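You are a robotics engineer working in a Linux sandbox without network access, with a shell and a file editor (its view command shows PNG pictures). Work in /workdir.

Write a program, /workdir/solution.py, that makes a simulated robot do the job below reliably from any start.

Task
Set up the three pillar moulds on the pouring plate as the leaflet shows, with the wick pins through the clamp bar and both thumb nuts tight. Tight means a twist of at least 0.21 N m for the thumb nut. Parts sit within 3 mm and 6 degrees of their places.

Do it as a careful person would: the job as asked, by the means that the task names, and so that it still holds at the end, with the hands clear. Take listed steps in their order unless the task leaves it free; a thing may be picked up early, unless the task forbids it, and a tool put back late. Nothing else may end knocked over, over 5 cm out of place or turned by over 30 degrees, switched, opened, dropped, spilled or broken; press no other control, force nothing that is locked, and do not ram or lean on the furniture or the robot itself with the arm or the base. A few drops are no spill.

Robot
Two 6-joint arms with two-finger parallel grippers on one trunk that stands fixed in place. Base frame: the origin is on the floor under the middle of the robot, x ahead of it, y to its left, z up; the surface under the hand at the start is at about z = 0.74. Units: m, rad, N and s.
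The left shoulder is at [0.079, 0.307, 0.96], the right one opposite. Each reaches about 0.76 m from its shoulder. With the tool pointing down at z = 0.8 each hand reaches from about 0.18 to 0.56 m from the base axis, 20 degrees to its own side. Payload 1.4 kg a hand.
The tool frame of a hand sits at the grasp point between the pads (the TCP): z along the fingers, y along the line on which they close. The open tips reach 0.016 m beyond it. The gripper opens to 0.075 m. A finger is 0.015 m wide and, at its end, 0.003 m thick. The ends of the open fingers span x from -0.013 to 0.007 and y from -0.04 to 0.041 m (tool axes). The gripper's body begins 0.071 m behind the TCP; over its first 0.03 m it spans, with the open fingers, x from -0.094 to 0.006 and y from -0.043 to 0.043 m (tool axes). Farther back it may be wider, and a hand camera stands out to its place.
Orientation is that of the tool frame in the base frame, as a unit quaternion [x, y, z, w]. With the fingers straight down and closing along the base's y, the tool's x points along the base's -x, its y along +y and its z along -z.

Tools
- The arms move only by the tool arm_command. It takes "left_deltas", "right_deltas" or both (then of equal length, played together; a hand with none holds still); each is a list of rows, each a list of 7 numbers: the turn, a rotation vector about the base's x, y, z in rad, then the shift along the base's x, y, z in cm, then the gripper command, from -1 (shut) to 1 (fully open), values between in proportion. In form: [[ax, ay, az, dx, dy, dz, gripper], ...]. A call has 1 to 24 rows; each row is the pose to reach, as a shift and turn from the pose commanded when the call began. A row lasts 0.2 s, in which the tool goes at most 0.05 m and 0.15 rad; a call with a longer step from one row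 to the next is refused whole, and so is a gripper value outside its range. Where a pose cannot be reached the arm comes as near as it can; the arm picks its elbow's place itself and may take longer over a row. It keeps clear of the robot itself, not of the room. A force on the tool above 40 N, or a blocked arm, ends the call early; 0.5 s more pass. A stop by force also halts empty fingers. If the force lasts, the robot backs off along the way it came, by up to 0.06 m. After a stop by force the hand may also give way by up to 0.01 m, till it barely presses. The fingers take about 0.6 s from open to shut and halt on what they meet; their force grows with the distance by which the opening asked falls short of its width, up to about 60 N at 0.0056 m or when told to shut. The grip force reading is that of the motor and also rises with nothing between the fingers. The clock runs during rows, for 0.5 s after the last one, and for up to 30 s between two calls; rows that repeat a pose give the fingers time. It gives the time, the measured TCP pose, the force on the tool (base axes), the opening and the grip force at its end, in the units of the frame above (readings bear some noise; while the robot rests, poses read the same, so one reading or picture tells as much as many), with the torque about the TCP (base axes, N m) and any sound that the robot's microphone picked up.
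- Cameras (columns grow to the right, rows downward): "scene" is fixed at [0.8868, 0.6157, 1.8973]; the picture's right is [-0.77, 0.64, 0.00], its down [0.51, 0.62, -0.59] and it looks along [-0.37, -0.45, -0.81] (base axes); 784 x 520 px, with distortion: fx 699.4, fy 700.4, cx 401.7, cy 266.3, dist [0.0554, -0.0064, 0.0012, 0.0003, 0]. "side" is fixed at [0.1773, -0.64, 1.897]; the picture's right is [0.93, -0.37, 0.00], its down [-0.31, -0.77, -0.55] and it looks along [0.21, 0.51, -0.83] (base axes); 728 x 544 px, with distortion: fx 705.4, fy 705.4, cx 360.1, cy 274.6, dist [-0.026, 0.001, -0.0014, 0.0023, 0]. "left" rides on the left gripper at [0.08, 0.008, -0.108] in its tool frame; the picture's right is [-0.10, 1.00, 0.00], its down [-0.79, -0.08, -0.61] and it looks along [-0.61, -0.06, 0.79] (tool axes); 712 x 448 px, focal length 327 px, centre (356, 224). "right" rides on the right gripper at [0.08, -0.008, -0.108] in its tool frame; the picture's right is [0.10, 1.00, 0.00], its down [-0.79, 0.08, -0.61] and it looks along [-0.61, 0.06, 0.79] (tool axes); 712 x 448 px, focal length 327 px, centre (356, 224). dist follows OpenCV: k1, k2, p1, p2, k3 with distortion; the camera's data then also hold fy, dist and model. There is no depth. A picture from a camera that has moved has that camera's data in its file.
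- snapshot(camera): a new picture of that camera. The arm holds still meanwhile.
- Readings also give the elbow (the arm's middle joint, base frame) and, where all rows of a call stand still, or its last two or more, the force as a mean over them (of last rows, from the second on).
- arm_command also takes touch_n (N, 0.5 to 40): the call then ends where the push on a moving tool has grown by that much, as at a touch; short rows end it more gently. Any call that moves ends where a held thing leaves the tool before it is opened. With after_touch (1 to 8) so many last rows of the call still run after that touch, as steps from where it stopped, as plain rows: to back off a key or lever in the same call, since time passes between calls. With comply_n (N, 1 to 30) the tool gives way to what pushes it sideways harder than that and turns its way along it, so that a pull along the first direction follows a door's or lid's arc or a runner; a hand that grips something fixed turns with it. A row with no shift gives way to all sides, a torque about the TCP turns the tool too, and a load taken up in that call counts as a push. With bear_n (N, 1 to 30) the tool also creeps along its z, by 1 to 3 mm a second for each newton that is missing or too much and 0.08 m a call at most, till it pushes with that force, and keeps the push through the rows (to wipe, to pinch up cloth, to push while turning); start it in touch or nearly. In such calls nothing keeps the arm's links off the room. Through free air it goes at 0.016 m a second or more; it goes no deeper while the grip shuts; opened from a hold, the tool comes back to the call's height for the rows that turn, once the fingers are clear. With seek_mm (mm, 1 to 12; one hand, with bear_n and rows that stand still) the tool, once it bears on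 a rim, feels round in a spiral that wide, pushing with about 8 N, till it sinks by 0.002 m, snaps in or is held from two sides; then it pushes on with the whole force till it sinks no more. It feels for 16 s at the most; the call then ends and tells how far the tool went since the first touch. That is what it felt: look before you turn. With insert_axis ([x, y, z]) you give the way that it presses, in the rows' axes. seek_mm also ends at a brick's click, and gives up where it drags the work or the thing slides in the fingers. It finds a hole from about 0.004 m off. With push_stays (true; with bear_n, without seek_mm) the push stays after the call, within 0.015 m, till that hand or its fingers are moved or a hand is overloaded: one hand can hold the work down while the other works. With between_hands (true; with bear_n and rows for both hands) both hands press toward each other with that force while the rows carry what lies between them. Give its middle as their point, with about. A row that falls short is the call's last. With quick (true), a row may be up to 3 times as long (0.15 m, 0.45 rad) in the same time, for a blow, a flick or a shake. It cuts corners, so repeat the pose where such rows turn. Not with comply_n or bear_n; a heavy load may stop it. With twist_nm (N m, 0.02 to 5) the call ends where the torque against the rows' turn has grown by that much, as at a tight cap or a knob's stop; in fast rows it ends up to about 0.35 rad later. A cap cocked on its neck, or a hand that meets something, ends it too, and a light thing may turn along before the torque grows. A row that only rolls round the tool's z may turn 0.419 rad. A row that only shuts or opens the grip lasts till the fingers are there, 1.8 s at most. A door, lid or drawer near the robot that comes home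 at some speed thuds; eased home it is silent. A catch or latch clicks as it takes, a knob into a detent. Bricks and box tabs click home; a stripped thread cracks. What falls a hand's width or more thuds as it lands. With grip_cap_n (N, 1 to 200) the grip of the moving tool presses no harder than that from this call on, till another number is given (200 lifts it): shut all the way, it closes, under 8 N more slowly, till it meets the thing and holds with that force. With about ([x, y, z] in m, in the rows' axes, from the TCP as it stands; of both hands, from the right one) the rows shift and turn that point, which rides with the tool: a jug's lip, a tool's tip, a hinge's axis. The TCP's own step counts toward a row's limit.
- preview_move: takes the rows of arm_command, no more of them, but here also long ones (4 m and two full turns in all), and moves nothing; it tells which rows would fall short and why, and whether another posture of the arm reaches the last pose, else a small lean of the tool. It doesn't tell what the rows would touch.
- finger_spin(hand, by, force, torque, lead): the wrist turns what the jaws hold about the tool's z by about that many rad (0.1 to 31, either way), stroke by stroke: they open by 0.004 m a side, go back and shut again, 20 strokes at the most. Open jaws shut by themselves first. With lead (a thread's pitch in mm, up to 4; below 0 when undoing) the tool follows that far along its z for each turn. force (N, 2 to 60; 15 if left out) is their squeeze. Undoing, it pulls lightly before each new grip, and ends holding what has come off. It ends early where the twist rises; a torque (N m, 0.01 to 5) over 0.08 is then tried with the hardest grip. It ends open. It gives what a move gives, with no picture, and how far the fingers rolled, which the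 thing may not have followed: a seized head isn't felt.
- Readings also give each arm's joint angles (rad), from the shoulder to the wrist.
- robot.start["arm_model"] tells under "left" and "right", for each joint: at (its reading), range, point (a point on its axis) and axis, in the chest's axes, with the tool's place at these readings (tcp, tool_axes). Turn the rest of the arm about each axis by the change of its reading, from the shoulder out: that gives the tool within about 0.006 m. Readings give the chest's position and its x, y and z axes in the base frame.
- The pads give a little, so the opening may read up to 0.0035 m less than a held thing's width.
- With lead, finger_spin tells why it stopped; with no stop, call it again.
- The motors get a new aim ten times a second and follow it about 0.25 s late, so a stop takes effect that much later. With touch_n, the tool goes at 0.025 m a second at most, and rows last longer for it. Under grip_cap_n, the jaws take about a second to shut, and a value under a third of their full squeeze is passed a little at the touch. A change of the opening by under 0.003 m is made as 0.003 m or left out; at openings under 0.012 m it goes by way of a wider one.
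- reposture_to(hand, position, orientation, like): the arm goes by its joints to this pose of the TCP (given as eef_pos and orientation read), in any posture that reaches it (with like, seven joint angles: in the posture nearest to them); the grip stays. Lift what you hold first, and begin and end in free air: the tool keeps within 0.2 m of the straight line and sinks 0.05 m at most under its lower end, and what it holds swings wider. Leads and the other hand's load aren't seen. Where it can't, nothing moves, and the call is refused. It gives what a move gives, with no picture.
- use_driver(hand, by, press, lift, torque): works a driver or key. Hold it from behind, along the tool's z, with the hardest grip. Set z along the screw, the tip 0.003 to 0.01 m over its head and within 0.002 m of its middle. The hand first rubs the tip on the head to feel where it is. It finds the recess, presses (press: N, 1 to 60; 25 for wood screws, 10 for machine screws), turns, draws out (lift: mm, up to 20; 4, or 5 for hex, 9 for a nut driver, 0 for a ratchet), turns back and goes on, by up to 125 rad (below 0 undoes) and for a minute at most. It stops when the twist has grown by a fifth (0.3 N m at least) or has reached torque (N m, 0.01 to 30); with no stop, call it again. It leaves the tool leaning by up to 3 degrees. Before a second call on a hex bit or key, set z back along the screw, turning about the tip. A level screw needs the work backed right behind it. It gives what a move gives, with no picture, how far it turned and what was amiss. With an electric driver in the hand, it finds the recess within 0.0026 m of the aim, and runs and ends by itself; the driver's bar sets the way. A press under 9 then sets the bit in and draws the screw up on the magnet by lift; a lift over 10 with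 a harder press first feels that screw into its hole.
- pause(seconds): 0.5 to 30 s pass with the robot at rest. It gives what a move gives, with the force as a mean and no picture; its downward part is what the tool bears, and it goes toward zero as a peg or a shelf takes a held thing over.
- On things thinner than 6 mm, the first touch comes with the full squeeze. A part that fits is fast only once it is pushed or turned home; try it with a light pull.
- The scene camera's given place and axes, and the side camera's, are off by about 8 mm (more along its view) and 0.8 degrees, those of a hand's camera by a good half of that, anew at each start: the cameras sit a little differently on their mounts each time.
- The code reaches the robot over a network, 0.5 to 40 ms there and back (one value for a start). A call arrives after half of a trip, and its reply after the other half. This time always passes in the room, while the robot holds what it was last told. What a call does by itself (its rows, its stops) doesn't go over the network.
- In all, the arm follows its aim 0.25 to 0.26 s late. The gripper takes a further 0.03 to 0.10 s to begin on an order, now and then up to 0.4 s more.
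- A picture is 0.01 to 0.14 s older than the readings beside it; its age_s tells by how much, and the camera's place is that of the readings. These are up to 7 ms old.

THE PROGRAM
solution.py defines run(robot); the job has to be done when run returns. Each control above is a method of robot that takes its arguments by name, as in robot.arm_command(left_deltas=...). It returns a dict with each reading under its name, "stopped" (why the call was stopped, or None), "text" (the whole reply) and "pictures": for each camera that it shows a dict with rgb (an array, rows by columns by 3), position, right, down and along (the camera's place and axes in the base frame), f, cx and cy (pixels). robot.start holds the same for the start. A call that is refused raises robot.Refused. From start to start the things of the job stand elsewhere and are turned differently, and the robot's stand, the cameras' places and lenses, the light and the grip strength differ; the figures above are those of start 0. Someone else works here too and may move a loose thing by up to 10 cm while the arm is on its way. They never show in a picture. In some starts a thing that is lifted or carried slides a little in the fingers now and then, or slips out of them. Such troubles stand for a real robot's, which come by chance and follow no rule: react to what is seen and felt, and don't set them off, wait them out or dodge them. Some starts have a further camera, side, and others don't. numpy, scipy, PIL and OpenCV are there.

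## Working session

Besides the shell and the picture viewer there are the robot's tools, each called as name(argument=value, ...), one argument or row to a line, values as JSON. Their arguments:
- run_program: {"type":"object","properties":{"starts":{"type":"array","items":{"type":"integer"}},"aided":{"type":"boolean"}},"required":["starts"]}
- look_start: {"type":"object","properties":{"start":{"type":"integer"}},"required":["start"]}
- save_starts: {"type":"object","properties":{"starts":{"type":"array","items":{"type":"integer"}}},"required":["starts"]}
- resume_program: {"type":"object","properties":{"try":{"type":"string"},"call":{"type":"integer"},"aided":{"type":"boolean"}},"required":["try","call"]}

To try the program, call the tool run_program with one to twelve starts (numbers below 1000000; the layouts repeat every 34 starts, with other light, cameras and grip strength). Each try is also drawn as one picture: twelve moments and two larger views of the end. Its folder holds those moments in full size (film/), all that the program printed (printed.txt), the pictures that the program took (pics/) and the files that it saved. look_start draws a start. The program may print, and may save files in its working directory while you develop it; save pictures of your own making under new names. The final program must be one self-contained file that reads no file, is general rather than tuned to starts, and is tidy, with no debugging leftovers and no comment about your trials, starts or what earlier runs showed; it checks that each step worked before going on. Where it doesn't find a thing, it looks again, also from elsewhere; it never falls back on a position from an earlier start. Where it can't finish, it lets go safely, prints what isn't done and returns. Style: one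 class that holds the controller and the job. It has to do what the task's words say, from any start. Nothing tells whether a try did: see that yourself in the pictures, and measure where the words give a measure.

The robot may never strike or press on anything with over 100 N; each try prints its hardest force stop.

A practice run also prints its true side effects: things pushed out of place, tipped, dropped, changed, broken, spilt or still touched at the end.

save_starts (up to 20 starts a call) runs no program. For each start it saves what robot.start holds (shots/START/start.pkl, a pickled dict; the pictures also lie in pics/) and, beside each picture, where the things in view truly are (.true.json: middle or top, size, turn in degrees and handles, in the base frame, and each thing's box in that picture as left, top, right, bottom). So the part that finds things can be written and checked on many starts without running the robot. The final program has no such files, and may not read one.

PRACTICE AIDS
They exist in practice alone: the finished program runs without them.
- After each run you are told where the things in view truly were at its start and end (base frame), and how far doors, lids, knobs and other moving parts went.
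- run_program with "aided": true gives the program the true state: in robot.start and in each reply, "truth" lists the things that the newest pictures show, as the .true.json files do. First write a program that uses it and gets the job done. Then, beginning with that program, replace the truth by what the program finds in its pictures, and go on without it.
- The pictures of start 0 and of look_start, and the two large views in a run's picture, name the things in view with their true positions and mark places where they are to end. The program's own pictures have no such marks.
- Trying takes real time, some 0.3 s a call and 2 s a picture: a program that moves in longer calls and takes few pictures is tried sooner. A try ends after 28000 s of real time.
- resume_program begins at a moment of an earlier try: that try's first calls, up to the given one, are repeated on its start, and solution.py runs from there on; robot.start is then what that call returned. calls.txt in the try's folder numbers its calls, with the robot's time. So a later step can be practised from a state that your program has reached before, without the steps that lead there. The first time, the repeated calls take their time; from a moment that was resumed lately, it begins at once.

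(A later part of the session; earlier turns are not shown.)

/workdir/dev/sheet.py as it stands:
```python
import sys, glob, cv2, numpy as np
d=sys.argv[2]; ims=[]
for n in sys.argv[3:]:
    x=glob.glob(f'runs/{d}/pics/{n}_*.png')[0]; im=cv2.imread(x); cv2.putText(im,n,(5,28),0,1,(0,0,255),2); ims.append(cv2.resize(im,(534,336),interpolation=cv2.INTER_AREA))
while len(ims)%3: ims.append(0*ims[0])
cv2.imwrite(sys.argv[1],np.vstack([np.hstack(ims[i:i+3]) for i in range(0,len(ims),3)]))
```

run_program(
  starts=[170,171,172,173,174,175,176,177,178,179,180,181],
  aided=false,
)

```text
start 170: the program ran to its end; ended at 1148 s after 664 calls; force stops 0; side effects: none; picture: runs/074_start170/film.png
truly, at the start (base frame, m): pouring plate middle [0.514, 0.046, 0.822], turned -89.0 degrees; hexagon seal middle [0.45, 0.274, 0.761], turned -89.0 degrees; wick pin middle [0.548, 0.366, 0.805], turned -89.0 degrees; hexagon mould tube middle [0.359, -0.187, 0.793], turned -89.0 degrees; round seal middle [0.35, 0.272, 0.761], turned -89.0 degrees; wick pin middle [0.448, 0.364, 0.805], turned -89.0 degrees; round mould tube middle [0.559, -0.184, 0.793], turned -89.0 degrees; square seal middle [0.55, 0.276, 0.761], turned -89.0 degrees; wick pin middle [0.348, 0.362, 0.805], turned -89.0 degrees; square mould tube middle [0.459, -0.186, 0.793], turned -89.0 degrees; clamp bar middle [0.371, 0.065, 0.757], turned -98.0 degrees; nylon collar middle [0.36, -0.277, 0.755], turned -89.0 degrees; nylon collar middle [0.425, -0.276, 0.755], turned -89.0 degrees; thumb nut middle [0.495, -0.275, 0.758], turned -89.0 degrees; thumb nut middle [0.565, -0.274, 0.758], turned -89.0 degrees; lavender pane middle [0.603, 0.57, 0.807], turned -90.0 degrees
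truly, at the end (base frame, m): pouring plate middle [0.514, 0.045, 0.822], turned -89.0 degrees; hexagon seal middle [0.513, 0.123, 0.773], turned -89.0 degrees; wick pin middle [0.516, -0.034, 0.829], turned -135.0 degrees; hexagon mould tube middle [0.513, 0.123, 0.817], turned 30.0 degrees; round seal middle [0.514, 0.046, 0.773], turned -123.0 degrees; wick pin middle [0.514, 0.046, 0.829], turned -136.0 degrees; round mould tube middle [0.514, 0.046, 0.817], turned -81.0 degrees; square seal middle [0.515, -0.033, 0.773], turned -89.0 degrees; wick pin middle [0.513, 0.123, 0.829], turned -145.0 degrees; square mould tube middle [0.515, -0.033, 0.817], turned -90.0 degrees; clamp bar middle [0.515, 0.045, 0.866], turned -89.0 degrees; nylon collar middle [0.513, 0.175, 0.876], turned -47.0 degrees; nylon collar middle [0.516, -0.084, 0.876], turned -71.0 degrees; thumb nut middle [0.513, 0.175, 0.888], turned -66.0 degrees; thumb nut middle [0.516, -0.085, 0.888], turned -54.0 degrees; lavender pane middle [0.603, 0.57, 0.807], turned -90.0 degrees

start 171: the program ran to its end; ended at 1117 s after 647 calls; force stops 0; side effects: none; picture: runs/074_start171/film.png
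truly, at the start (base frame, m): pouring plate middle [0.558, 0.18, 0.822], turned -90.0 degrees; hexagon seal middle [0.498, 0.41, 0.761], turned -90.0 degrees; wick pin middle [0.598, 0.5, 0.805], turned -90.0 degrees; hexagon mould tube middle [0.398, -0.05, 0.793], turned -90.0 degrees; round seal middle [0.398, 0.41, 0.761], turned -90.0 degrees; wick pin middle [0.498, 0.5, 0.805], turned -90.0 degrees; round mould tube middle [0.598, -0.05, 0.793], turned -90.0 degrees; square seal middle [0.598, 0.41, 0.761], turned -90.0 degrees; wick pin middle [0.398, 0.5, 0.805], turned -90.0 degrees; square mould tube middle [0.498, -0.05, 0.793], turned -90.0 degrees; clamp bar middle [0.408, 0.18, 0.757], turned -90.0 degrees; nylon collar middle [0.398, -0.14, 0.755], turned -90.0 degrees; nylon collar middle [0.463, -0.14, 0.755], turned -90.0 degrees; thumb nut middle [0.533, -0.14, 0.758], turned -90.0 degrees; thumb nut middle [0.603, -0.14, 0.758], turned -90.0 degrees; pillar mould work board middle [0.498, 0.18, 0.745], turned -90.0 degrees
truly, at the end (base frame, m): pouring plate middle [0.52, 0.18, 0.822], turned -89.0 degrees; hexagon seal middle [0.518, 0.258, 0.773], turned -89.0 degrees; wick pin middle [0.522, 0.102, 0.829], turned -139.0 degrees; hexagon mould tube middle [0.518, 0.258, 0.817], turned -89.0 degrees; round seal middle [0.52, 0.18, 0.773], turned -41.0 degrees; wick pin middle [0.519, 0.18, 0.829], turned -123.0 degrees; round mould tube middle [0.519, 0.18, 0.817], turned -69.0 degrees; square seal middle [0.522, 0.102, 0.773], turned -89.0 degrees; wick pin middle [0.518, 0.257, 0.829], turned -174.0 degrees; square mould tube middle [0.522, 0.102, 0.817], turned -89.0 degrees; clamp bar middle [0.52, 0.18, 0.866], turned -89.0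 degrees; nylon collar middle [0.518, 0.31, 0.876], turned -36.0 degrees; nylon collar middle [0.523, 0.05, 0.876], turned -75.0 degrees; thumb nut middle [0.517, 0.31, 0.888], turned -70.0 degrees; thumb nut middle [0.523, 0.05, 0.888], turned -71.0 degrees

start 172: the program ran to its end; ended at 1069 s after 599 calls; force stops 0; side effects: none; picture: runs/074_start172/film.png
truly, at the start (base frame, m): pouring plate middle [0.509, 0.18, 0.822], turned -89.0 degrees; hexagon seal middle [0.447, 0.409, 0.761], turned -89.0 degrees; wick pin middle [0.546, 0.5, 0.805], turned -89.0 degrees; hexagon mould tube middle [0.352, -0.052, 0.793], turned -89.0 degrees; round seal middle [0.347, 0.408, 0.761], turned -89.0 degrees; wick pin middle [0.446, 0.499, 0.805], turned -89.0 degrees; round mould tube middle [0.552, -0.05, 0.793], turned -89.0 degrees; square seal middle [0.547, 0.41, 0.761], turned -89.0 degrees; wick pin middle [0.346, 0.498, 0.805], turned -89.0 degrees; square mould tube middle [0.452, -0.051, 0.793], turned -89.0 degrees; clamp bar middle [0.371, 0.217, 0.757], turned 84.0 degrees; nylon collar middle [0.353, -0.142, 0.755], turned -89.0 degrees; nylon collar middle [0.418, -0.141, 0.755], turned -89.0 degrees; thumb nut middle [0.488, -0.14, 0.758], turned -89.0 degrees; thumb nut middle [0.558, -0.139, 0.758], turned -89.0 degrees; pillar mould work board middle [0.449, 0.179, 0.745], turned -89.0 degrees
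truly, at the end (base frame, m): pouring plate middle [0.509, 0.18, 0.822], turned -90.0 degrees; hexagon seal middle [0.508, 0.258, 0.773], turned -149.0 degrees; wick pin middle [0.509, 0.102, 0.829], turned 169.0 degrees; hexagon mould tube middle [0.508, 0.258, 0.817], turned -91.0 degrees; round seal middle [0.508, 0.18, 0.773], turned 152.0 degrees; wick pin middle [0.509, 0.18, 0.829], turned -128.0 degrees; round mould tube middle [0.508, 0.18, 0.817], turned -71.0 degrees; square seal middle [0.509, 0.102, 0.773], turned -90.0 degrees; wick pin middle [0.508, 0.257, 0.829], turned 135.0 degrees; square mould tube middle [0.509, 0.102, 0.817], turned -91.0 degrees; clamp bar middle [0.509, 0.18, 0.866], turned -90.0 degrees; nylon collar middle [0.508, 0.31, 0.876], turned -31.0 degrees; nylon collar middle [0.51, 0.05, 0.876], turned -73.0 degrees; thumb nut middle [0.508, 0.31, 0.888], turned -67.0 degrees; thumb nut middle [0.51, 0.05, 0.888], turned -54.0 degrees; pillar mould work board middle [0.449, 0.179, 0.745], turned -89.0 degrees

start 173: the program ran to its end; ended at 1122 s after 645 calls; force stops 0; side effects: none; picture: runs/074_start173/film.png
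truly, at the start (base frame, m): pouring plate middle [0.417, 0.253, 0.822], turned -92.0 degrees; hexagon seal middle [0.364, 0.485, 0.761], turned -92.0 degrees; wick pin middle [0.467, 0.572, 0.805], turned -92.0 degrees; hexagon mould tube middle [0.249, 0.029, 0.793], turned -92.0 degrees; round seal middle [0.264, 0.489, 0.761], turned -92.0 degrees; wick pin middle [0.367, 0.575, 0.805], turned -92.0 degrees; round mould tube middle [0.449, 0.022, 0.793], turned -92.0 degrees; square seal middle [0.464, 0.482, 0.761], turned -92.0 degrees; wick pin middle [0.267, 0.579, 0.805], turned -92.0 degrees; square mould tube middle [0.349, 0.026, 0.793], turned -92.0 degrees; clamp bar middle [0.267, 0.258, 0.757], turned -92.0 degrees; nylon collar middle [0.246, -0.061, 0.755], turned -92.0 degrees; nylon collar middle [0.311, -0.063, 0.755], turned -92.0 degrees; thumb nut middle [0.381, -0.066, 0.758], turned -92.0 degrees; thumb nut middle [0.451, -0.068, 0.758], turned -92.0 degrees; pillar mould work board middle [0.357, 0.255, 0.745], turned -92.0 degrees
truly, at the end (base frame, m): pouring plate middle [0.417, 0.254, 0.822], turned -92.0 degrees; hexagon seal middle [0.42, 0.332, 0.773], turned -152.0 degrees; wick pin middle [0.413, 0.176, 0.829], turned -90.0 degrees; hexagon mould tube middle [0.42, 0.332, 0.817], turned -93.0 degrees; round seal middle [0.417, 0.254, 0.773], turned -151.0 degrees; wick pin middle [0.416, 0.255, 0.829], turned -138.0 degrees; round mould tube middle [0.416, 0.254, 0.817], turned -45.0 degrees; square seal middle [0.414, 0.176, 0.773], turned -92.0 degrees; wick pin middle [0.42, 0.333, 0.829], turned -171.0 degrees; square mould tube middle [0.414, 0.176, 0.817], turned 177.0 degrees; clamp bar middle [0.417, 0.254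, 0.866], turned -92.0 degrees; nylon collar middle [0.423, 0.384, 0.877], turned -136.0 degrees; nylon collar middle [0.412, 0.124, 0.876], turned -97.0 degrees; thumb nut middle [0.422, 0.384, 0.889], turned 21.0 degrees; thumb nut middle [0.412, 0.124, 0.888], turned -123.0 degrees; pillar mould work board middle [0.357, 0.256, 0.745], turned -92.0 degrees

start 174: the program ran to its end; ended at 1093 s after 633 calls; force stops 0; side effects: none; picture: runs/074_start174/film.png
truly, at the start (base frame, m): pouring plate middle [0.504, 0.202, 0.822], turned -90.0 degrees; hexagon seal middle [0.443, 0.432, 0.761], turned -90.0 degrees; wick pin middle [0.543, 0.522, 0.805], turned -90.0 degrees; hexagon mould tube middle [0.345, -0.028, 0.793], turned -90.0 degrees; round seal middle [0.343, 0.432, 0.761], turned -90.0 degrees; wick pin middle [0.443, 0.522, 0.805], turned -90.0 degrees; round mould tube middle [0.545, -0.028, 0.793], turned -90.0 degrees; square seal middle [0.543, 0.432, 0.761], turned -90.0 degrees; wick pin middle [0.343, 0.522, 0.805], turned -90.0 degrees; square mould tube middle [0.445, -0.028, 0.793], turned -90.0 degrees; clamp bar middle [0.354, 0.202, 0.757], turned -90.0 degrees; nylon collar middle [0.345, -0.118, 0.755], turned -90.0 degrees; nylon collar middle [0.41, -0.118, 0.755], turned -90.0 degrees; thumb nut middle [0.48, -0.118, 0.758], turned -90.0 degrees; thumb nut middle [0.55, -0.118, 0.758], turned -90.0 degrees; pillar mould work board middle [0.444, 0.202, 0.745], turned -90.0 degrees
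truly, at the end (base frame, m): pouring plate middle [0.504, 0.202, 0.822], turned -90.0 degrees; hexagon seal middle [0.504, 0.28, 0.773], turned -150.0 degrees; wick pin middle [0.504, 0.124, 0.829], turned -139.0 degrees; hexagon mould tube middle [0.504, 0.28, 0.817], turned -91.0 degrees; round seal middle [0.504, 0.203, 0.773], turned -65.0 degrees; wick pin middle [0.504, 0.203, 0.829], turned -145.0 degrees; round mould tube middle [0.504, 0.203, 0.817], turned -72.0 degrees; square seal middle [0.504, 0.124, 0.773], turned -90.0 degrees; wick pin middle [0.504, 0.28, 0.829], turned 155.0 degrees; square mould tube middle [0.504, 0.124, 0.817], turned -91.0 degrees; clamp bar middle [0.504, 0.201, 0.866], turned 90.0 degrees; nylon collar middle [0.504, 0.331, 0.876], turned -39.0 degrees; nylon collar middle [0.504, 0.073, 0.876], turned -65.0 degrees; thumb nut middle [0.503, 0.332, 0.888], turned -91.0 degrees; thumb nut middle [0.504, 0.072, 0.888], turned -50.0 degrees; pillar mould work board middle [0.444, 0.202, 0.745], turned -90.0 degrees

start 175: the program ran to its end; ended at 1096 s after 612 calls; force stops 0; side effects: none; picture: runs/074_start175/film.png
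truly, at the start (base frame, m): pouring plate middle [0.56, 0.183, 0.822], turned -91.0 degrees; hexagon seal middle [0.503, 0.413, 0.761], turned -91.0 degrees; wick pin middle [0.604, 0.502, 0.805], turned -91.0 degrees; hexagon mould tube middle [0.397, -0.045, 0.793], turned -91.0 degrees; round seal middle [0.403, 0.415, 0.761], turned -91.0 degrees; wick pin middle [0.504, 0.503, 0.805], turned -91.0 degrees; round mould tube middle [0.597, -0.048, 0.793], turned -91.0 degrees; square seal middle [0.603, 0.412, 0.761], turned -91.0 degrees; wick pin middle [0.404, 0.505, 0.805], turned -91.0 degrees; square mould tube middle [0.497, -0.047, 0.793], turned -91.0 degrees; clamp bar middle [0.41, 0.185, 0.757], turned -91.0 degrees; nylon collar middle [0.395, -0.135, 0.755], turned -91.0 degrees; nylon collar middle [0.46, -0.136, 0.755], turned -91.0 degrees; thumb nut middle [0.53, -0.137, 0.758], turned -91.0 degrees; thumb nut middle [0.6, -0.138, 0.758], turned -91.0 degrees
truly, at the end (base frame, m): pouring plate middle [0.522, 0.183, 0.822], turned -90.0 degrees; hexagon seal middle [0.522, 0.261, 0.773], turned -91.0 degrees; wick pin middle [0.521, 0.105, 0.829], turned -124.0 degrees; hexagon mould tube middle [0.522, 0.26, 0.817], turned -30.0 degrees; round seal middle [0.522, 0.183, 0.773], turned -40.0 degrees; wick pin middle [0.521, 0.183, 0.829], turned -137.0 degrees; round mould tube middle [0.521, 0.183, 0.817], turned -70.0 degrees; square seal middle [0.522, 0.105, 0.773], turned -91.0 degrees; wick pin middle [0.522, 0.261, 0.829], turned -176.0 degrees; square mould tube middle [0.522, 0.104, 0.817], turned -91.0 degrees; clamp bar middle [0.522, 0.183, 0.866], turned -91.0 degrees; nylon collar middle [0.524, 0.312, 0.876], turned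 -42.0 degrees; nylon collar middle [0.521, 0.053, 0.876], turned -67.0 degrees; thumb nut middle [0.523, 0.313, 0.888], turned -49.0 degrees; thumb nut middle [0.521, 0.053, 0.888], turned -44.0 degrees

start 176: the program ran to its end; ended at 2598 s after 816 calls; force stops 0; side effects: none; picture: runs/074_start176/film.png
truly, at the start (base frame, m): pouring plate middle [0.55, 0.145, 0.822], turned -92.0 degrees; hexagon seal middle [0.497, 0.377, 0.761], turned -92.0 degrees; wick pin middle [0.6, 0.464, 0.805], turned -92.0 degrees; hexagon mould tube middle [0.384, -0.08, 0.793], turned -92.0 degrees; round seal middle [0.397, 0.38, 0.761], turned -92.0 degrees; wick pin middle [0.5, 0.467, 0.805], turned -92.0 degrees; round mould tube middle [0.584, -0.086, 0.793], turned -92.0 degrees; square seal middle [0.597, 0.374, 0.761], turned -92.0 degrees; wick pin middle [0.4, 0.47, 0.805], turned -92.0 degrees; square mould tube middle [0.484, -0.083, 0.793], turned -92.0 degrees; clamp bar middle [0.418, 0.151, 0.757], turned -103.0 degrees; nylon collar middle [0.381, -0.17, 0.755], turned -92.0 degrees; nylon collar middle [0.446, -0.172, 0.755], turned -92.0 degrees; thumb nut middle [0.516, -0.174, 0.758], turned -92.0 degrees; thumb nut middle [0.586, -0.176, 0.758], turned -92.0 degrees; pillar mould work board middle [0.49, 0.147, 0.745], turned -92.0 degrees
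truly, at the end (base frame, m): pouring plate middle [0.514, 0.146, 0.822], turned -91.0 degrees; hexagon seal middle [0.516, 0.225, 0.773], turned -151.0 degrees; wick pin middle [0.511, 0.069, 0.829], turned -142.0 degrees; hexagon mould tube middle [0.516, 0.225, 0.817], turned -92.0 degrees; round seal middle [0.513, 0.146, 0.773], turned 152.0 degrees; wick pin middle [0.513, 0.146, 0.829], turned -124.0 degrees; round mould tube middle [0.512, 0.146, 0.817], turned -75.0 degrees; square seal middle [0.511, 0.068, 0.773], turned -92.0 degrees; wick pin middle [0.516, 0.224, 0.829], turned 140.0 degrees; square mould tube middle [0.511, 0.069, 0.817], turned -92.0 degrees; clamp bar middle [0.438, 0.14, 0.762], turned -91.0 degrees; nylon collar middle [0.381, -0.17, 0.755], turned -92.0 degrees; nylon collar middle [0.446, -0.172, 0.755], turned -92.0 degrees; thumb nut middle [0.516, -0.174, 0.758], turned -92.0 degrees; thumb nut middle [0.586, -0.176, 0.758], turned -92.0 degrees
Stopped, as no clamp bar is to be seen. Not done: clamp bar on; collar on the left stud; collar on the right stud; thumb nut on the left stud; thumb nut on the right stud; left nut run down; right nut run down; left nut tight; right nut tight; left nut checked

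start 177: the program ran to its end; ended at 1124 s after 589 calls; force stops 0; side effects: none; picture: runs/074_start177/film.png
truly, at the start (base frame, m): pouring plate middle [0.458, 0.067, 0.822], turned -91.0 degrees; hexagon seal middle [0.401, 0.298, 0.761], turned -91.0 degrees; wick pin middle [0.503, 0.387, 0.805], turned -91.0 degrees; hexagon mould tube middle [0.295, -0.16, 0.793], turned -91.0 degrees; round seal middle [0.301, 0.299, 0.761], turned -91.0 degrees; wick pin middle [0.403, 0.388, 0.805], turned -91.0 degrees; round mould tube middle [0.495, -0.163, 0.793], turned -91.0 degrees; square seal middle [0.501, 0.297, 0.761], turned -91.0 degrees; wick pin middle [0.303, 0.389, 0.805], turned -91.0 degrees; square mould tube middle [0.395, -0.162, 0.793], turned -91.0 degrees; clamp bar middle [0.308, 0.069, 0.757], turned -91.0 degrees; nylon collar middle [0.294, -0.25, 0.755], turned -91.0 degrees; nylon collar middle [0.359, -0.251, 0.755], turned -91.0 degrees; thumb nut middle [0.429, -0.252, 0.758], turned -91.0 degrees; thumb nut middle [0.499, -0.253, 0.758], turned -91.0 degrees; lavender pane middle [0.553, 0.57, 0.807], turned -90.0 degrees
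truly, at the end (base frame, m): pouring plate middle [0.458, 0.068, 0.822], turned -91.0 degrees; hexagon seal middle [0.459, 0.146, 0.773], turned -91.0 degrees; wick pin middle [0.457, -0.01, 0.829], turned -146.0 degrees; hexagon mould tube middle [0.459, 0.146, 0.817], turned -92.0 degrees; round seal middle [0.458, 0.068, 0.773], turned -43.0 degrees; wick pin middle [0.457, 0.069, 0.829], turned -131.0 degrees; round mould tube middle [0.457, 0.069, 0.817], turned -61.0 degrees; square seal middle [0.456, -0.01, 0.773], turned -91.0 degrees; wick pin middle [0.46, 0.145, 0.829], turned 136.0 degrees; square mould tube middle [0.456, -0.009, 0.817], turned -91.0 degrees; clamp bar middle [0.458, 0.068, 0.866], turned -91.0 degrees; nylon collar middle [0.46, 0.197, 0.876], turned -48.0 degrees; nylon collar middle [0.456, -0.062, 0.876], turned -72.0 degrees; thumb nut middle [0.46, 0.198, 0.888], turned -24.0 degrees; thumb nut middle [0.456, -0.062, 0.888], turned -60.0 degrees; lavender pane middle [0.553, 0.57, 0.807], turned -90.0 degrees

start 178: the program ran to its end; ended at 1042 s after 601 calls; force stops 0; side effects: none; picture: runs/074_start178/film.png
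truly, at the start (base frame, m): pouring plate middle [0.507, 0.189, 0.822], turned -91.0 degrees; hexagon seal middle [0.451, 0.42, 0.761], turned -91.0 degrees; wick pin middle [0.553, 0.508, 0.805], turned -91.0 degrees; hexagon mould tube middle [0.342, -0.038, 0.793], turned -91.0 degrees; round seal middle [0.351, 0.422, 0.761], turned -91.0 degrees; wick pin middle [0.453, 0.51, 0.805], turned -91.0 degrees; round mould tube middle [0.542, -0.041, 0.793], turned -91.0 degrees; square seal middle [0.551, 0.418, 0.761], turned -91.0 degrees; wick pin middle [0.353, 0.512, 0.805], turned -91.0 degrees; square mould tube middle [0.442, -0.04, 0.793], turned -91.0 degrees; clamp bar middle [0.352, 0.224, 0.757], turned -100.0 degrees; nylon collar middle [0.34, -0.128, 0.755], turned -91.0 degrees; nylon collar middle [0.405, -0.129, 0.755], turned -91.0 degrees; thumb nut middle [0.475, -0.13, 0.758], turned -91.0 degrees; thumb nut middle [0.545, -0.132, 0.758], turned -91.0 degrees; pillar mould work board middle [0.447, 0.19, 0.745], turned -91.0 degrees
truly, at the end (base frame, m): pouring plate middle [0.506, 0.189, 0.822], turned -91.0 degrees; hexagon seal middle [0.508, 0.268, 0.773], turned -151.0 degrees; wick pin middle [0.504, 0.112, 0.829], turned -141.0 degrees; hexagon mould tube middle [0.508, 0.268, 0.817], turned -92.0 degrees; round seal middle [0.506, 0.189, 0.773], turned -58.0 degrees; wick pin middle [0.505, 0.189, 0.829], turned -146.0 degrees; round mould tube middle [0.506, 0.19, 0.817], turned -74.0 degrees; square seal middle [0.505, 0.112, 0.773], turned -91.0 degrees; wick pin middle [0.508, 0.268, 0.829], turned 139.0 degrees; square mould tube middle [0.505, 0.112, 0.817], turned -92.0 degrees; clamp bar middle [0.506, 0.19, 0.866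], turned 89.0 degrees; nylon collar middle [0.51, 0.319, 0.876], turned -37.0 degrees; nylon collar middle [0.504, 0.059, 0.876], turned -60.0 degrees; thumb nut middle [0.509, 0.319, 0.888], turned -81.0 degrees; thumb nut middle [0.504, 0.059, 0.888], turned -60.0 degrees; pillar mould work board middle [0.447, 0.19, 0.745], turned -91.0 degrees

start 179: the program ran to its end; ended at 1183 s after 670 calls; force stops 0; side effects: none; picture: runs/074_start179/film.png
truly, at the start (base frame, m): pouring plate middle [0.456, 0.097, 0.822], turned -88.0 degrees; hexagon seal middle [0.388, 0.325, 0.761], turned -88.0 degrees; wick pin middle [0.485, 0.418, 0.805], turned -88.0 degrees; hexagon mould tube middle [0.303, -0.138, 0.793], turned -88.0 degrees; round seal middle [0.288, 0.322, 0.761], turned -88.0 degrees; wick pin middle [0.385, 0.415, 0.805], turned -88.0 degrees; round mould tube middle [0.503, -0.132, 0.793], turned -88.0 degrees; square seal middle [0.488, 0.328, 0.761], turned -88.0 degrees; wick pin middle [0.286, 0.412, 0.805], turned -88.0 degrees; square mould tube middle [0.403, -0.135, 0.793], turned -88.0 degrees; clamp bar middle [0.306, 0.092, 0.757], turned -88.0 degrees; nylon collar middle [0.306, -0.228, 0.755], turned -88.0 degrees; nylon collar middle [0.371, -0.226, 0.755], turned -88.0 degrees; thumb nut middle [0.441, -0.224, 0.758], turned -88.0 degrees; thumb nut middle [0.511, -0.221, 0.758], turned -88.0 degrees; lavender pane middle [0.553, 0.62, 0.807], turned -90.0 degrees
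truly, at the end (base frame, m): pouring plate middle [0.456, 0.097, 0.822], turned -88.0 degrees; hexagon seal middle [0.454, 0.175, 0.773], turned -148.0 degrees; wick pin middle [0.457, 0.019, 0.829], turned -130.0 degrees; hexagon mould tube middle [0.454, 0.176, 0.817], turned -89.0 degrees; round seal middle [0.456, 0.097, 0.773], turned -170.0 degrees; wick pin middle [0.455, 0.097, 0.829], turned -141.0 degrees; round mould tube middle [0.456, 0.097, 0.817], turned -64.0 degrees; square seal middle [0.458, 0.019, 0.773], turned -89.0 degrees; wick pin middle [0.454, 0.176, 0.829], turned 158.0 degrees; square mould tube middle [0.458, 0.019, 0.817], turned 0.0 degrees; clamp bar middle [0.456, 0.098, 0.866], turned -89.0 degrees; nylon collar middle [0.454, 0.227, 0.877], turned -100.0 degrees; nylon collar middle [0.46, -0.032, 0.876], turned -60.0 degrees; thumb nut middle [0.453, 0.227, 0.889], turned 24.0 degrees; thumb nut middle [0.46, -0.033, 0.888], turned -82.0 degrees; lavender pane middle [0.553, 0.62, 0.807], turned -90.0 degrees

start 180: the program ran to its end; ended at 1149 s after 671 calls; force stops 0; side effects: none; picture: runs/074_start180/film.png
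truly, at the start (base frame, m): pouring plate middle [0.557, 0.148, 0.822], turned -93.0 degrees; hexagon seal middle [0.508, 0.381, 0.761], turned -93.0 degrees; wick pin middle [0.612, 0.466, 0.805], turned -93.0 degrees; hexagon mould tube middle [0.386, -0.074, 0.793], turned -93.0 degrees; round seal middle [0.408, 0.385, 0.761], turned -93.0 degrees; wick pin middle [0.512, 0.471, 0.805], turned -93.0 degrees; round mould tube middle [0.586, -0.084, 0.793], turned -93.0 degrees; square seal middle [0.608, 0.376, 0.761], turned -93.0 degrees; wick pin middle [0.412, 0.475, 0.805], turned -93.0 degrees; square mould tube middle [0.486, -0.079, 0.793], turned -93.0 degrees; clamp bar middle [0.407, 0.155, 0.757], turned -93.0 degrees; nylon collar middle [0.382, -0.164, 0.755], turned -93.0 degrees; nylon collar middle [0.446, -0.167, 0.755], turned -93.0 degrees; thumb nut middle [0.516, -0.17, 0.758], turned -93.0 degrees; thumb nut middle [0.586, -0.174, 0.758], turned -93.0 degrees; pillar mould work board middle [0.497, 0.151, 0.745], turned -93.0 degrees
truly, at the end (base frame, m): pouring plate middle [0.495, 0.15, 0.822], turned -92.0 degrees; hexagon seal middle [0.498, 0.227, 0.773], turned -92.0 degrees; wick pin middle [0.492, 0.072, 0.829], turned -147.0 degrees; hexagon mould tube middle [0.498, 0.227, 0.817], turned -33.0 degrees; round seal middle [0.495, 0.149, 0.773], turned 169.0 degrees; wick pin middle [0.495, 0.15, 0.829], turned -124.0 degrees; round mould tube middle [0.495, 0.149, 0.817], turned -82.0 degrees; square seal middle [0.492, 0.071, 0.773], turned -93.0 degrees; wick pin middle [0.498, 0.228, 0.829], turned -177.0 degrees; square mould tube middle [0.492, 0.071, 0.817], turned -93.0 degrees; clamp bar middle [0.494, 0.15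, 0.866], turned -92.0 degrees; nylon collar middle [0.499, 0.279, 0.876], turned -71.0 degrees; nylon collar middle [0.49, 0.02, 0.876], turned -78.0 degrees; thumb nut middle [0.5, 0.28, 0.888], turned -49.0 degrees; thumb nut middle [0.49, 0.02, 0.888], turned -49.0 degrees

start 181: the program ran to its end; ended at 571 s after 336 calls; force stops 0; side effects: mr collar1 is still touched; picture: runs/074_start181/film.png
truly, at the start (base frame, m): pouring plate middle [0.413, 0.242, 0.822], turned -92.0 degrees; hexagon seal middle [0.36, 0.474, 0.761], turned -92.0 degrees; wick pin middle [0.463, 0.56, 0.805], turned -92.0 degrees; hexagon mould tube middle [0.245, 0.017, 0.793], turned -92.0 degrees; round seal middle [0.261, 0.477, 0.761], turned -92.0 degrees; wick pin middle [0.363, 0.564, 0.805], turned -92.0 degrees; round mould tube middle [0.445, 0.011, 0.793], turned -92.0 degrees; square seal middle [0.46, 0.47, 0.761], turned -92.0 degrees; wick pin middle [0.264, 0.567, 0.805], turned -92.0 degrees; square mould tube middle [0.345, 0.014, 0.793], turned -92.0 degrees; clamp bar middle [0.263, 0.247, 0.757], turned -92.0 degrees; nylon collar middle [0.242, -0.073, 0.755], turned -92.0 degrees; nylon collar middle [0.307, -0.075, 0.755], turned -92.0 degrees; thumb nut middle [0.377, -0.077, 0.758], turned -92.0 degrees; thumb nut middle [0.447, -0.08, 0.758], turned -92.0 degrees; pillar mould work board middle [0.353, 0.244, 0.745], turned -92.0 degrees
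truly, at the end (base frame, m): pouring plate middle [0.413, 0.242, 0.822], turned -92.0 degrees; hexagon seal middle [0.416, 0.32, 0.773], turned -152.0 degrees; wick pin middle [0.41, 0.164, 0.829], turned -97.0 degrees; hexagon mould tube middle [0.416, 0.32, 0.817], turned -93.0 degrees; round seal middle [0.413, 0.241, 0.773], turned -98.0 degrees; wick pin middle [0.413, 0.242, 0.829], turned -147.0 degrees; round mould tube middle [0.412, 0.241, 0.817], turned -5.0 degrees; square seal middle [0.411, 0.164, 0.773], turned -92.0 degrees; wick pin middle [0.415, 0.32, 0.829], turned -171.0 degrees; square mould tube middle [0.41, 0.164, 0.817], turned 177.0 degrees; clamp bar middle [0.413, 0.241, 0.866], turned -92.0 degrees; nylon collar middle [0.417, 0.449, 0.755], turned -19.0 degrees; nylon collar middle [0.203, 0.309, 0.889], turned 6.0 degrees; thumb nut middle [0.377, -0.077, 0.758], turned -92.0 degrees; thumb nut middle [0.447, -0.08, 0.758], turned -92.0 degrees; pillar mould work board middle [0.353, 0.244, 0.745], turned -92.0 degrees
Stopped, as it found no way there; nothing moved. Not done: collar on the left stud; collar on the right stud; thumb nut on the left stud; thumb nut on the right stud; left nut run down; right nut run down; left nut tight; right nut tight; left nut checked
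The hands are not clear, as it found no way there; nothing moved.
```

```bash
cd /workdir; tail -50 runs/074_start181/calls.txt | cut -c1-200 | tr '\n' ';'; echo; ls runs/074_start181/pics | grep png | tail -14 | tr '\n' ' '; ls runs/074_start181 runs/074_start176; sed -n 97,216p src/z_dev.py; cat dev/x2.py; cat dev/resume.txt
```

```text
276 484.6 s arm_command;277 489.3 s arm_command;278 489.4 s snapshot;279 490.9 s arm_command;280 491.0 s snapshot;281 491.9 s arm_command;282 492.6 s arm_command;283 494.4 s arm_command;284 495.7 s arm_command;285 497.0 s arm_command;286 497.1 s snapshot;287 498.0 s arm_command;288 498.8 s arm_command;289 500.5 s arm_command;290 501.8 s arm_command;291 503.2 s arm_command;292 503.2 s snapshot;293 504.1 s arm_command;294 504.9 s arm_command;295 505.7 s arm_command;296 507.4 s arm_command;297 508.8 s arm_command;298 512.7 s arm_command;299 516.1 s arm_command;300 516.1 s snapshot;301 518.3 s arm_command;302 519.8 s arm_command;303 520.6 s arm_command;304 521.5 s arm_command;305 523.4 s arm_command;306 523.5 s snapshot;307 528.4 s arm_command;308 528.4 s snapshot;309 532.4 s arm_command;310 535.5 s arm_command;311 535.5 s snapshot;312 537.2 s arm_command;313 537.3 s snapshot;314 538.2 s arm_command;315 539.0 s arm_command;316 539.7 s arm_command;317 541.2 s arm_command;318 542.6 s arm_command;319 547.9 s arm_command;320 552.6 s arm_command;321 556.2 s arm_command;322 558.5 s arm_command;323 559.3 s reposture_to;324 564.9 s arm_command;325 569.9 s arm_command;
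292_left.png 302_left.png 306_left.png 308_left.png 310_left.png 318_left.png 320_left.png 326_left.png 333_left.png 341_left.png 347_left.png 350_left.png 353_left.png 355_left.png runs/074_start176:
calls.txt
film
film.png
pics
printed.txt
solution.py

runs/074_start181:
calls.txt
film
film.png
pics
printed.txt
solution.py
    def load(cls, name, robot=None):
        m = cls.__new__(cls)
        m.__dict__.update(pickle.load(open(name, 'rb')))
        m.robot, m.kit, m.mishaps, m.checked = robot, kit(), 0, False
        for a in m.arms.values():
            a.fits = getattr(a, 'fits', 30)
        if 'picture' in m.__dict__:
            m.shot = m.__dict__.pop('picture')
        for t in m.nodes:
            if hasattr(t, 'shape'):
                t.tries, t.trust = getattr(t, 'tries', 0), getattr(t, 'trust', 1.)
                t.shape = t.shape or m.kit[t.name]
                t.shape.flips, t.shape.leans, t.shape.stages = m.kit[t.name].flips, m.kit[t.name].leans, m.kit[t.name].stages
        if not hasattr(m, 'done'):
            m.done, m.shaken = {'parts found', 'plate within reach'}, False
            for t in m.things:
                if t.placed:
                    x = t.T[0, 3]
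                    t.placed = 'clamp bar on' if t.name == 'clamp bar' else f"{t.name} on the {HANDS[int(x > 0)]} stud" if abs(x) > 100 else f"{t.name} at the {list(POCKETS)[round(x / 78) + 1]} pocket"
                    m.done.add(t.placed)
        return m

    @classmethod
    def start(cls, robot):
        if robot.start.get('time_s', 0) == 0 and 'arm_model' in robot.start:
            m = cls(robot)
            m.stage = 0
            return m
        return cls.load(open('/workdir/dev/resume.txt').read().strip(), robot)

    def settle(self, arm, T, points, *a):
        n = self.calls
        ok = super().settle(arm, T, points, *a)
        if not ok or self.calls - n > 3:
            print('  settle', ok, self.calls - n, (put(self.where(arm.tool), points) - put(T, points)).round(1).tolist(), 'sag', (1000 * arm.sag).round(), 'fr', (1000 * arm.friction).round())
        return ok

    def jaws(self, arm, opening, **k):
        super().jaws(arm, opening, **k)
        if k:
            print('  jaws', round(arm.opening, 1), self.reply[arm.hand + '_finger_force'])

    def approach(self, thing, plan):
        if plan.cost < np.inf:
            print(' grasp', thing.name, round(plan.cost, 1), plan.arm.hand, round(np.arctan2(plan.link[0, 2], -plan.link[2, 2]) / DEG))
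        super().approach(thing, plan)

    def draw_plate(self):
        self.chatty = True
        try:
            super().draw_plate()
        finally:
            self.chatty = False
            self.compare()

    def glide(self, arm, T, **k):
        done = super().glide(arm, T, **k)
        if getattr(self, 'chatty', 0) and 'wrench' in k:
            print('   pull', k['wrench'][:3].round(), gap(self.where(arm.tool), T)[:3].round(1), (gap(self.where(arm.tool), T)[3:] / DEG).round(1), self.reply[arm.hand + '_ft_force'])
        return done

    def short_of(self, thing, seat):
        off = super().short_of(thing, seat)
        print('    off', off[:3].round(1), (off[3:] / DEG).round(1), [self.reply[h + '_ft_force'] for h in HANDS if self.arms[h].load is thing])
        return off

    def release(self, arm, *a):
        thing = arm.load
        try:
            super().release(arm, *a)
        finally:
            self.compare([thing])

    def twist_felt(self, arm, nut):
        tq = super().twist_felt(arm, nut)
        print(f'    twist {tq:.2f} yaw {heading(self.where(arm.tool)) / DEG:.0f} h {nut.T[2, 3] - CLAMPED:.1f}', self.reply[arm.hand + '_ft_force'], round(arm.opening, 1),
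              [(x['centre'][2], x.get('yaw')) for x in self.now if x['name'][-3:] == 'nut'])
        return tq

    def swing(self, point):
        s = super().swing(point)
        print(' swing', s.arm.hand, round(s.value, 1), (s.yaws[[0, -1]] / DEG).round(), round(np.arccos(-s.link[2, 2]) / DEG))
        return s

    def attempt(self, step):
        def logged():
            try:
                return step()
            except Exception as e:
                print(' TROUBLE', self.calls, self.reply['time_s'], repr(e))
                say('TROUBLE', self.calls, str(e)[:60])
                open('truth.txt', 'a').write(f"{self.calls} {[(NM(x['name']), x['centre'], x.get('tilt')) for x in self.now]}\n")
                self.dump(f'tr_{self.calls}.pkl')
                raise
        return super().attempt(logged)

    def advance(self):
        print('STEP', len(self.done), self.steps()[0][0])
        self.stage = len(self.done)
        super().advance()

    def confirm(self, finds):
        print('  fallen', [(f.name, round(float(f.merit), 2), put(inv(self.site) @ f.W, self.kit[f.name].middle)[0].round().tolist(), round(np.arccos(np.clip(f.W[2, 2], -1, 1)) / DEG)) for f in sorted(finds, key=lambda f: -f.merit)[:4]], round(time.process_time()))
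        super().confirm(finds)

    def shows(self, thing):
        ok = super().shows(thing)
        print('  confirmed' if ok else '  refuted', thing.name, round(np.arccos(self.where(thing)[2, 2]) / DEG))
        self.compare([thing])
        return ok

    def go(self, last=99):
        while self.steps() and len(self.done) <= last:
            trouble = self.attempt(self.advance)
            if trouble:
                print('FAILED', self.steps()[0][0], trouble)
                say('FAILED', self.steps()[0][0], trouble)
                break
            self.save(len(self.done))
        print('let go', self.attempt(self.let_go), self.reply['time_s'])


def run(robot):
    Dev.start(robot).go()
/workdir/runs/056_start116/ck_338.pkl
```

View /workdir/runs/074_start181/film.png

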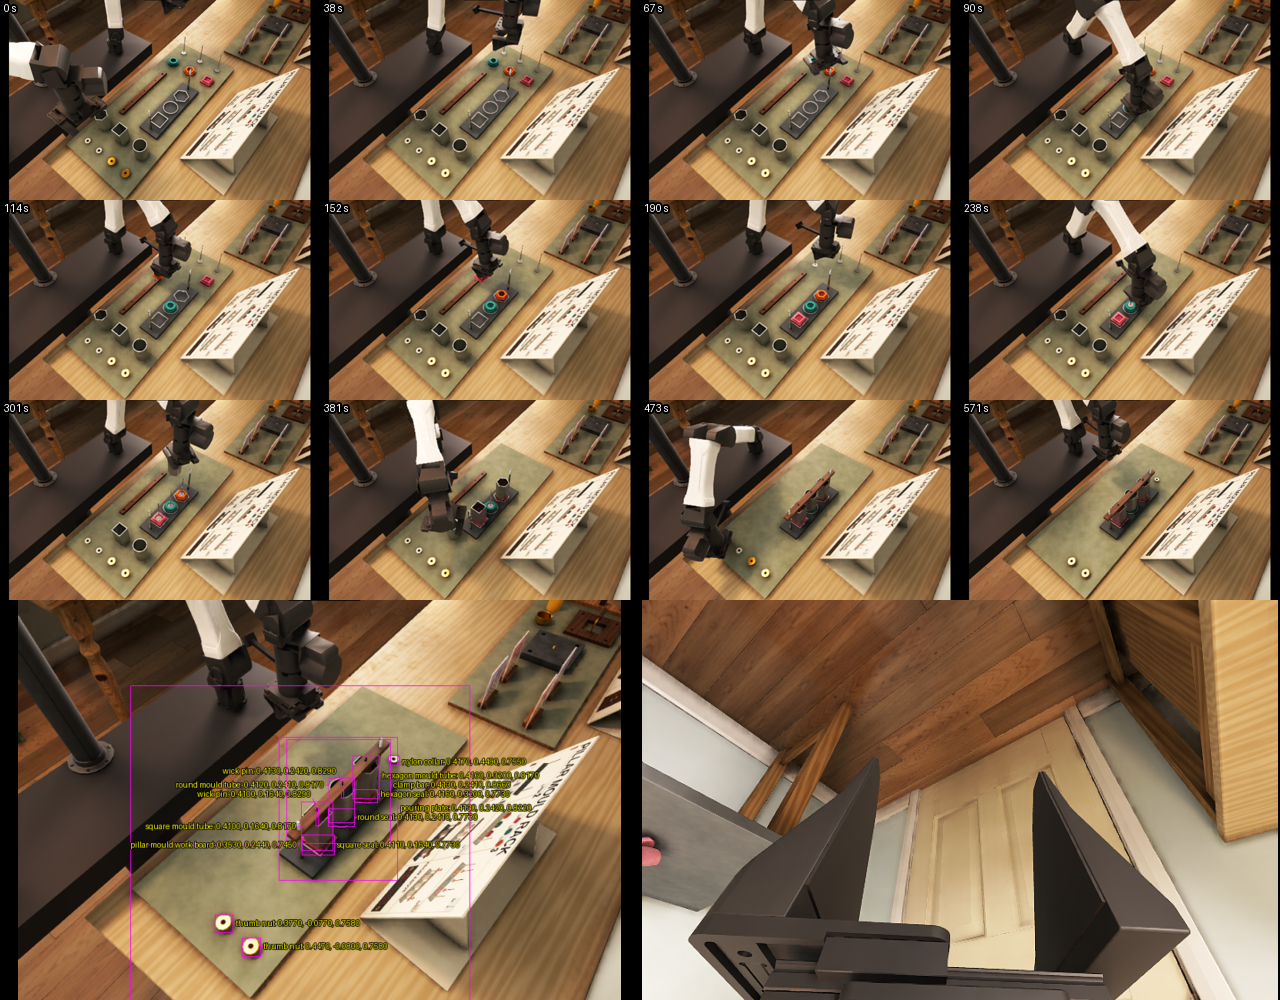

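```bash
cd /workdir; ls runs/074_start181/pics | grep png | tail -24 | tr '\n' ' '; python3 dev/sheet.py v/s.png 074_start181 $(ls runs/074_start181/pics | grep png | tail -15 | cut -d_ -f1); grep -n snapshot runs/074_start181/calls.txt | tail -16 | tr '\n' ';'
```

```text
250_left.png 252_left.png 258_left.png 262_left.png 265_left.png 270_left.png 274_left.png 278_left.png 280_left.png 290_left.png 292_left.png 302_left.png 306_left.png 308_left.png 310_left.png 318_left.png 320_left.png 326_left.png 333_left.png 341_left.png 347_left.png 350_left.png 353_left.png 355_left.png 242:242 426.1 s snapshot;252:252 437.9 s snapshot;254:254 441.3 s snapshot;263:263 459.0 s snapshot;267:267 463.1 s snapshot;269:269 468.2 s snapshot;271:271 469.9 s snapshot;278:278 489.4 s snapshot;280:280 491.0 s snapshot;286:286 497.1 s snapshot;292:292 503.2 s snapshot;300:300 516.1 s snapshot;306:306 523.5 s snapshot;308:308 528.4 s snapshot;311:311 535.5 s snapshot;313:313 537.3 s snapshot;
```

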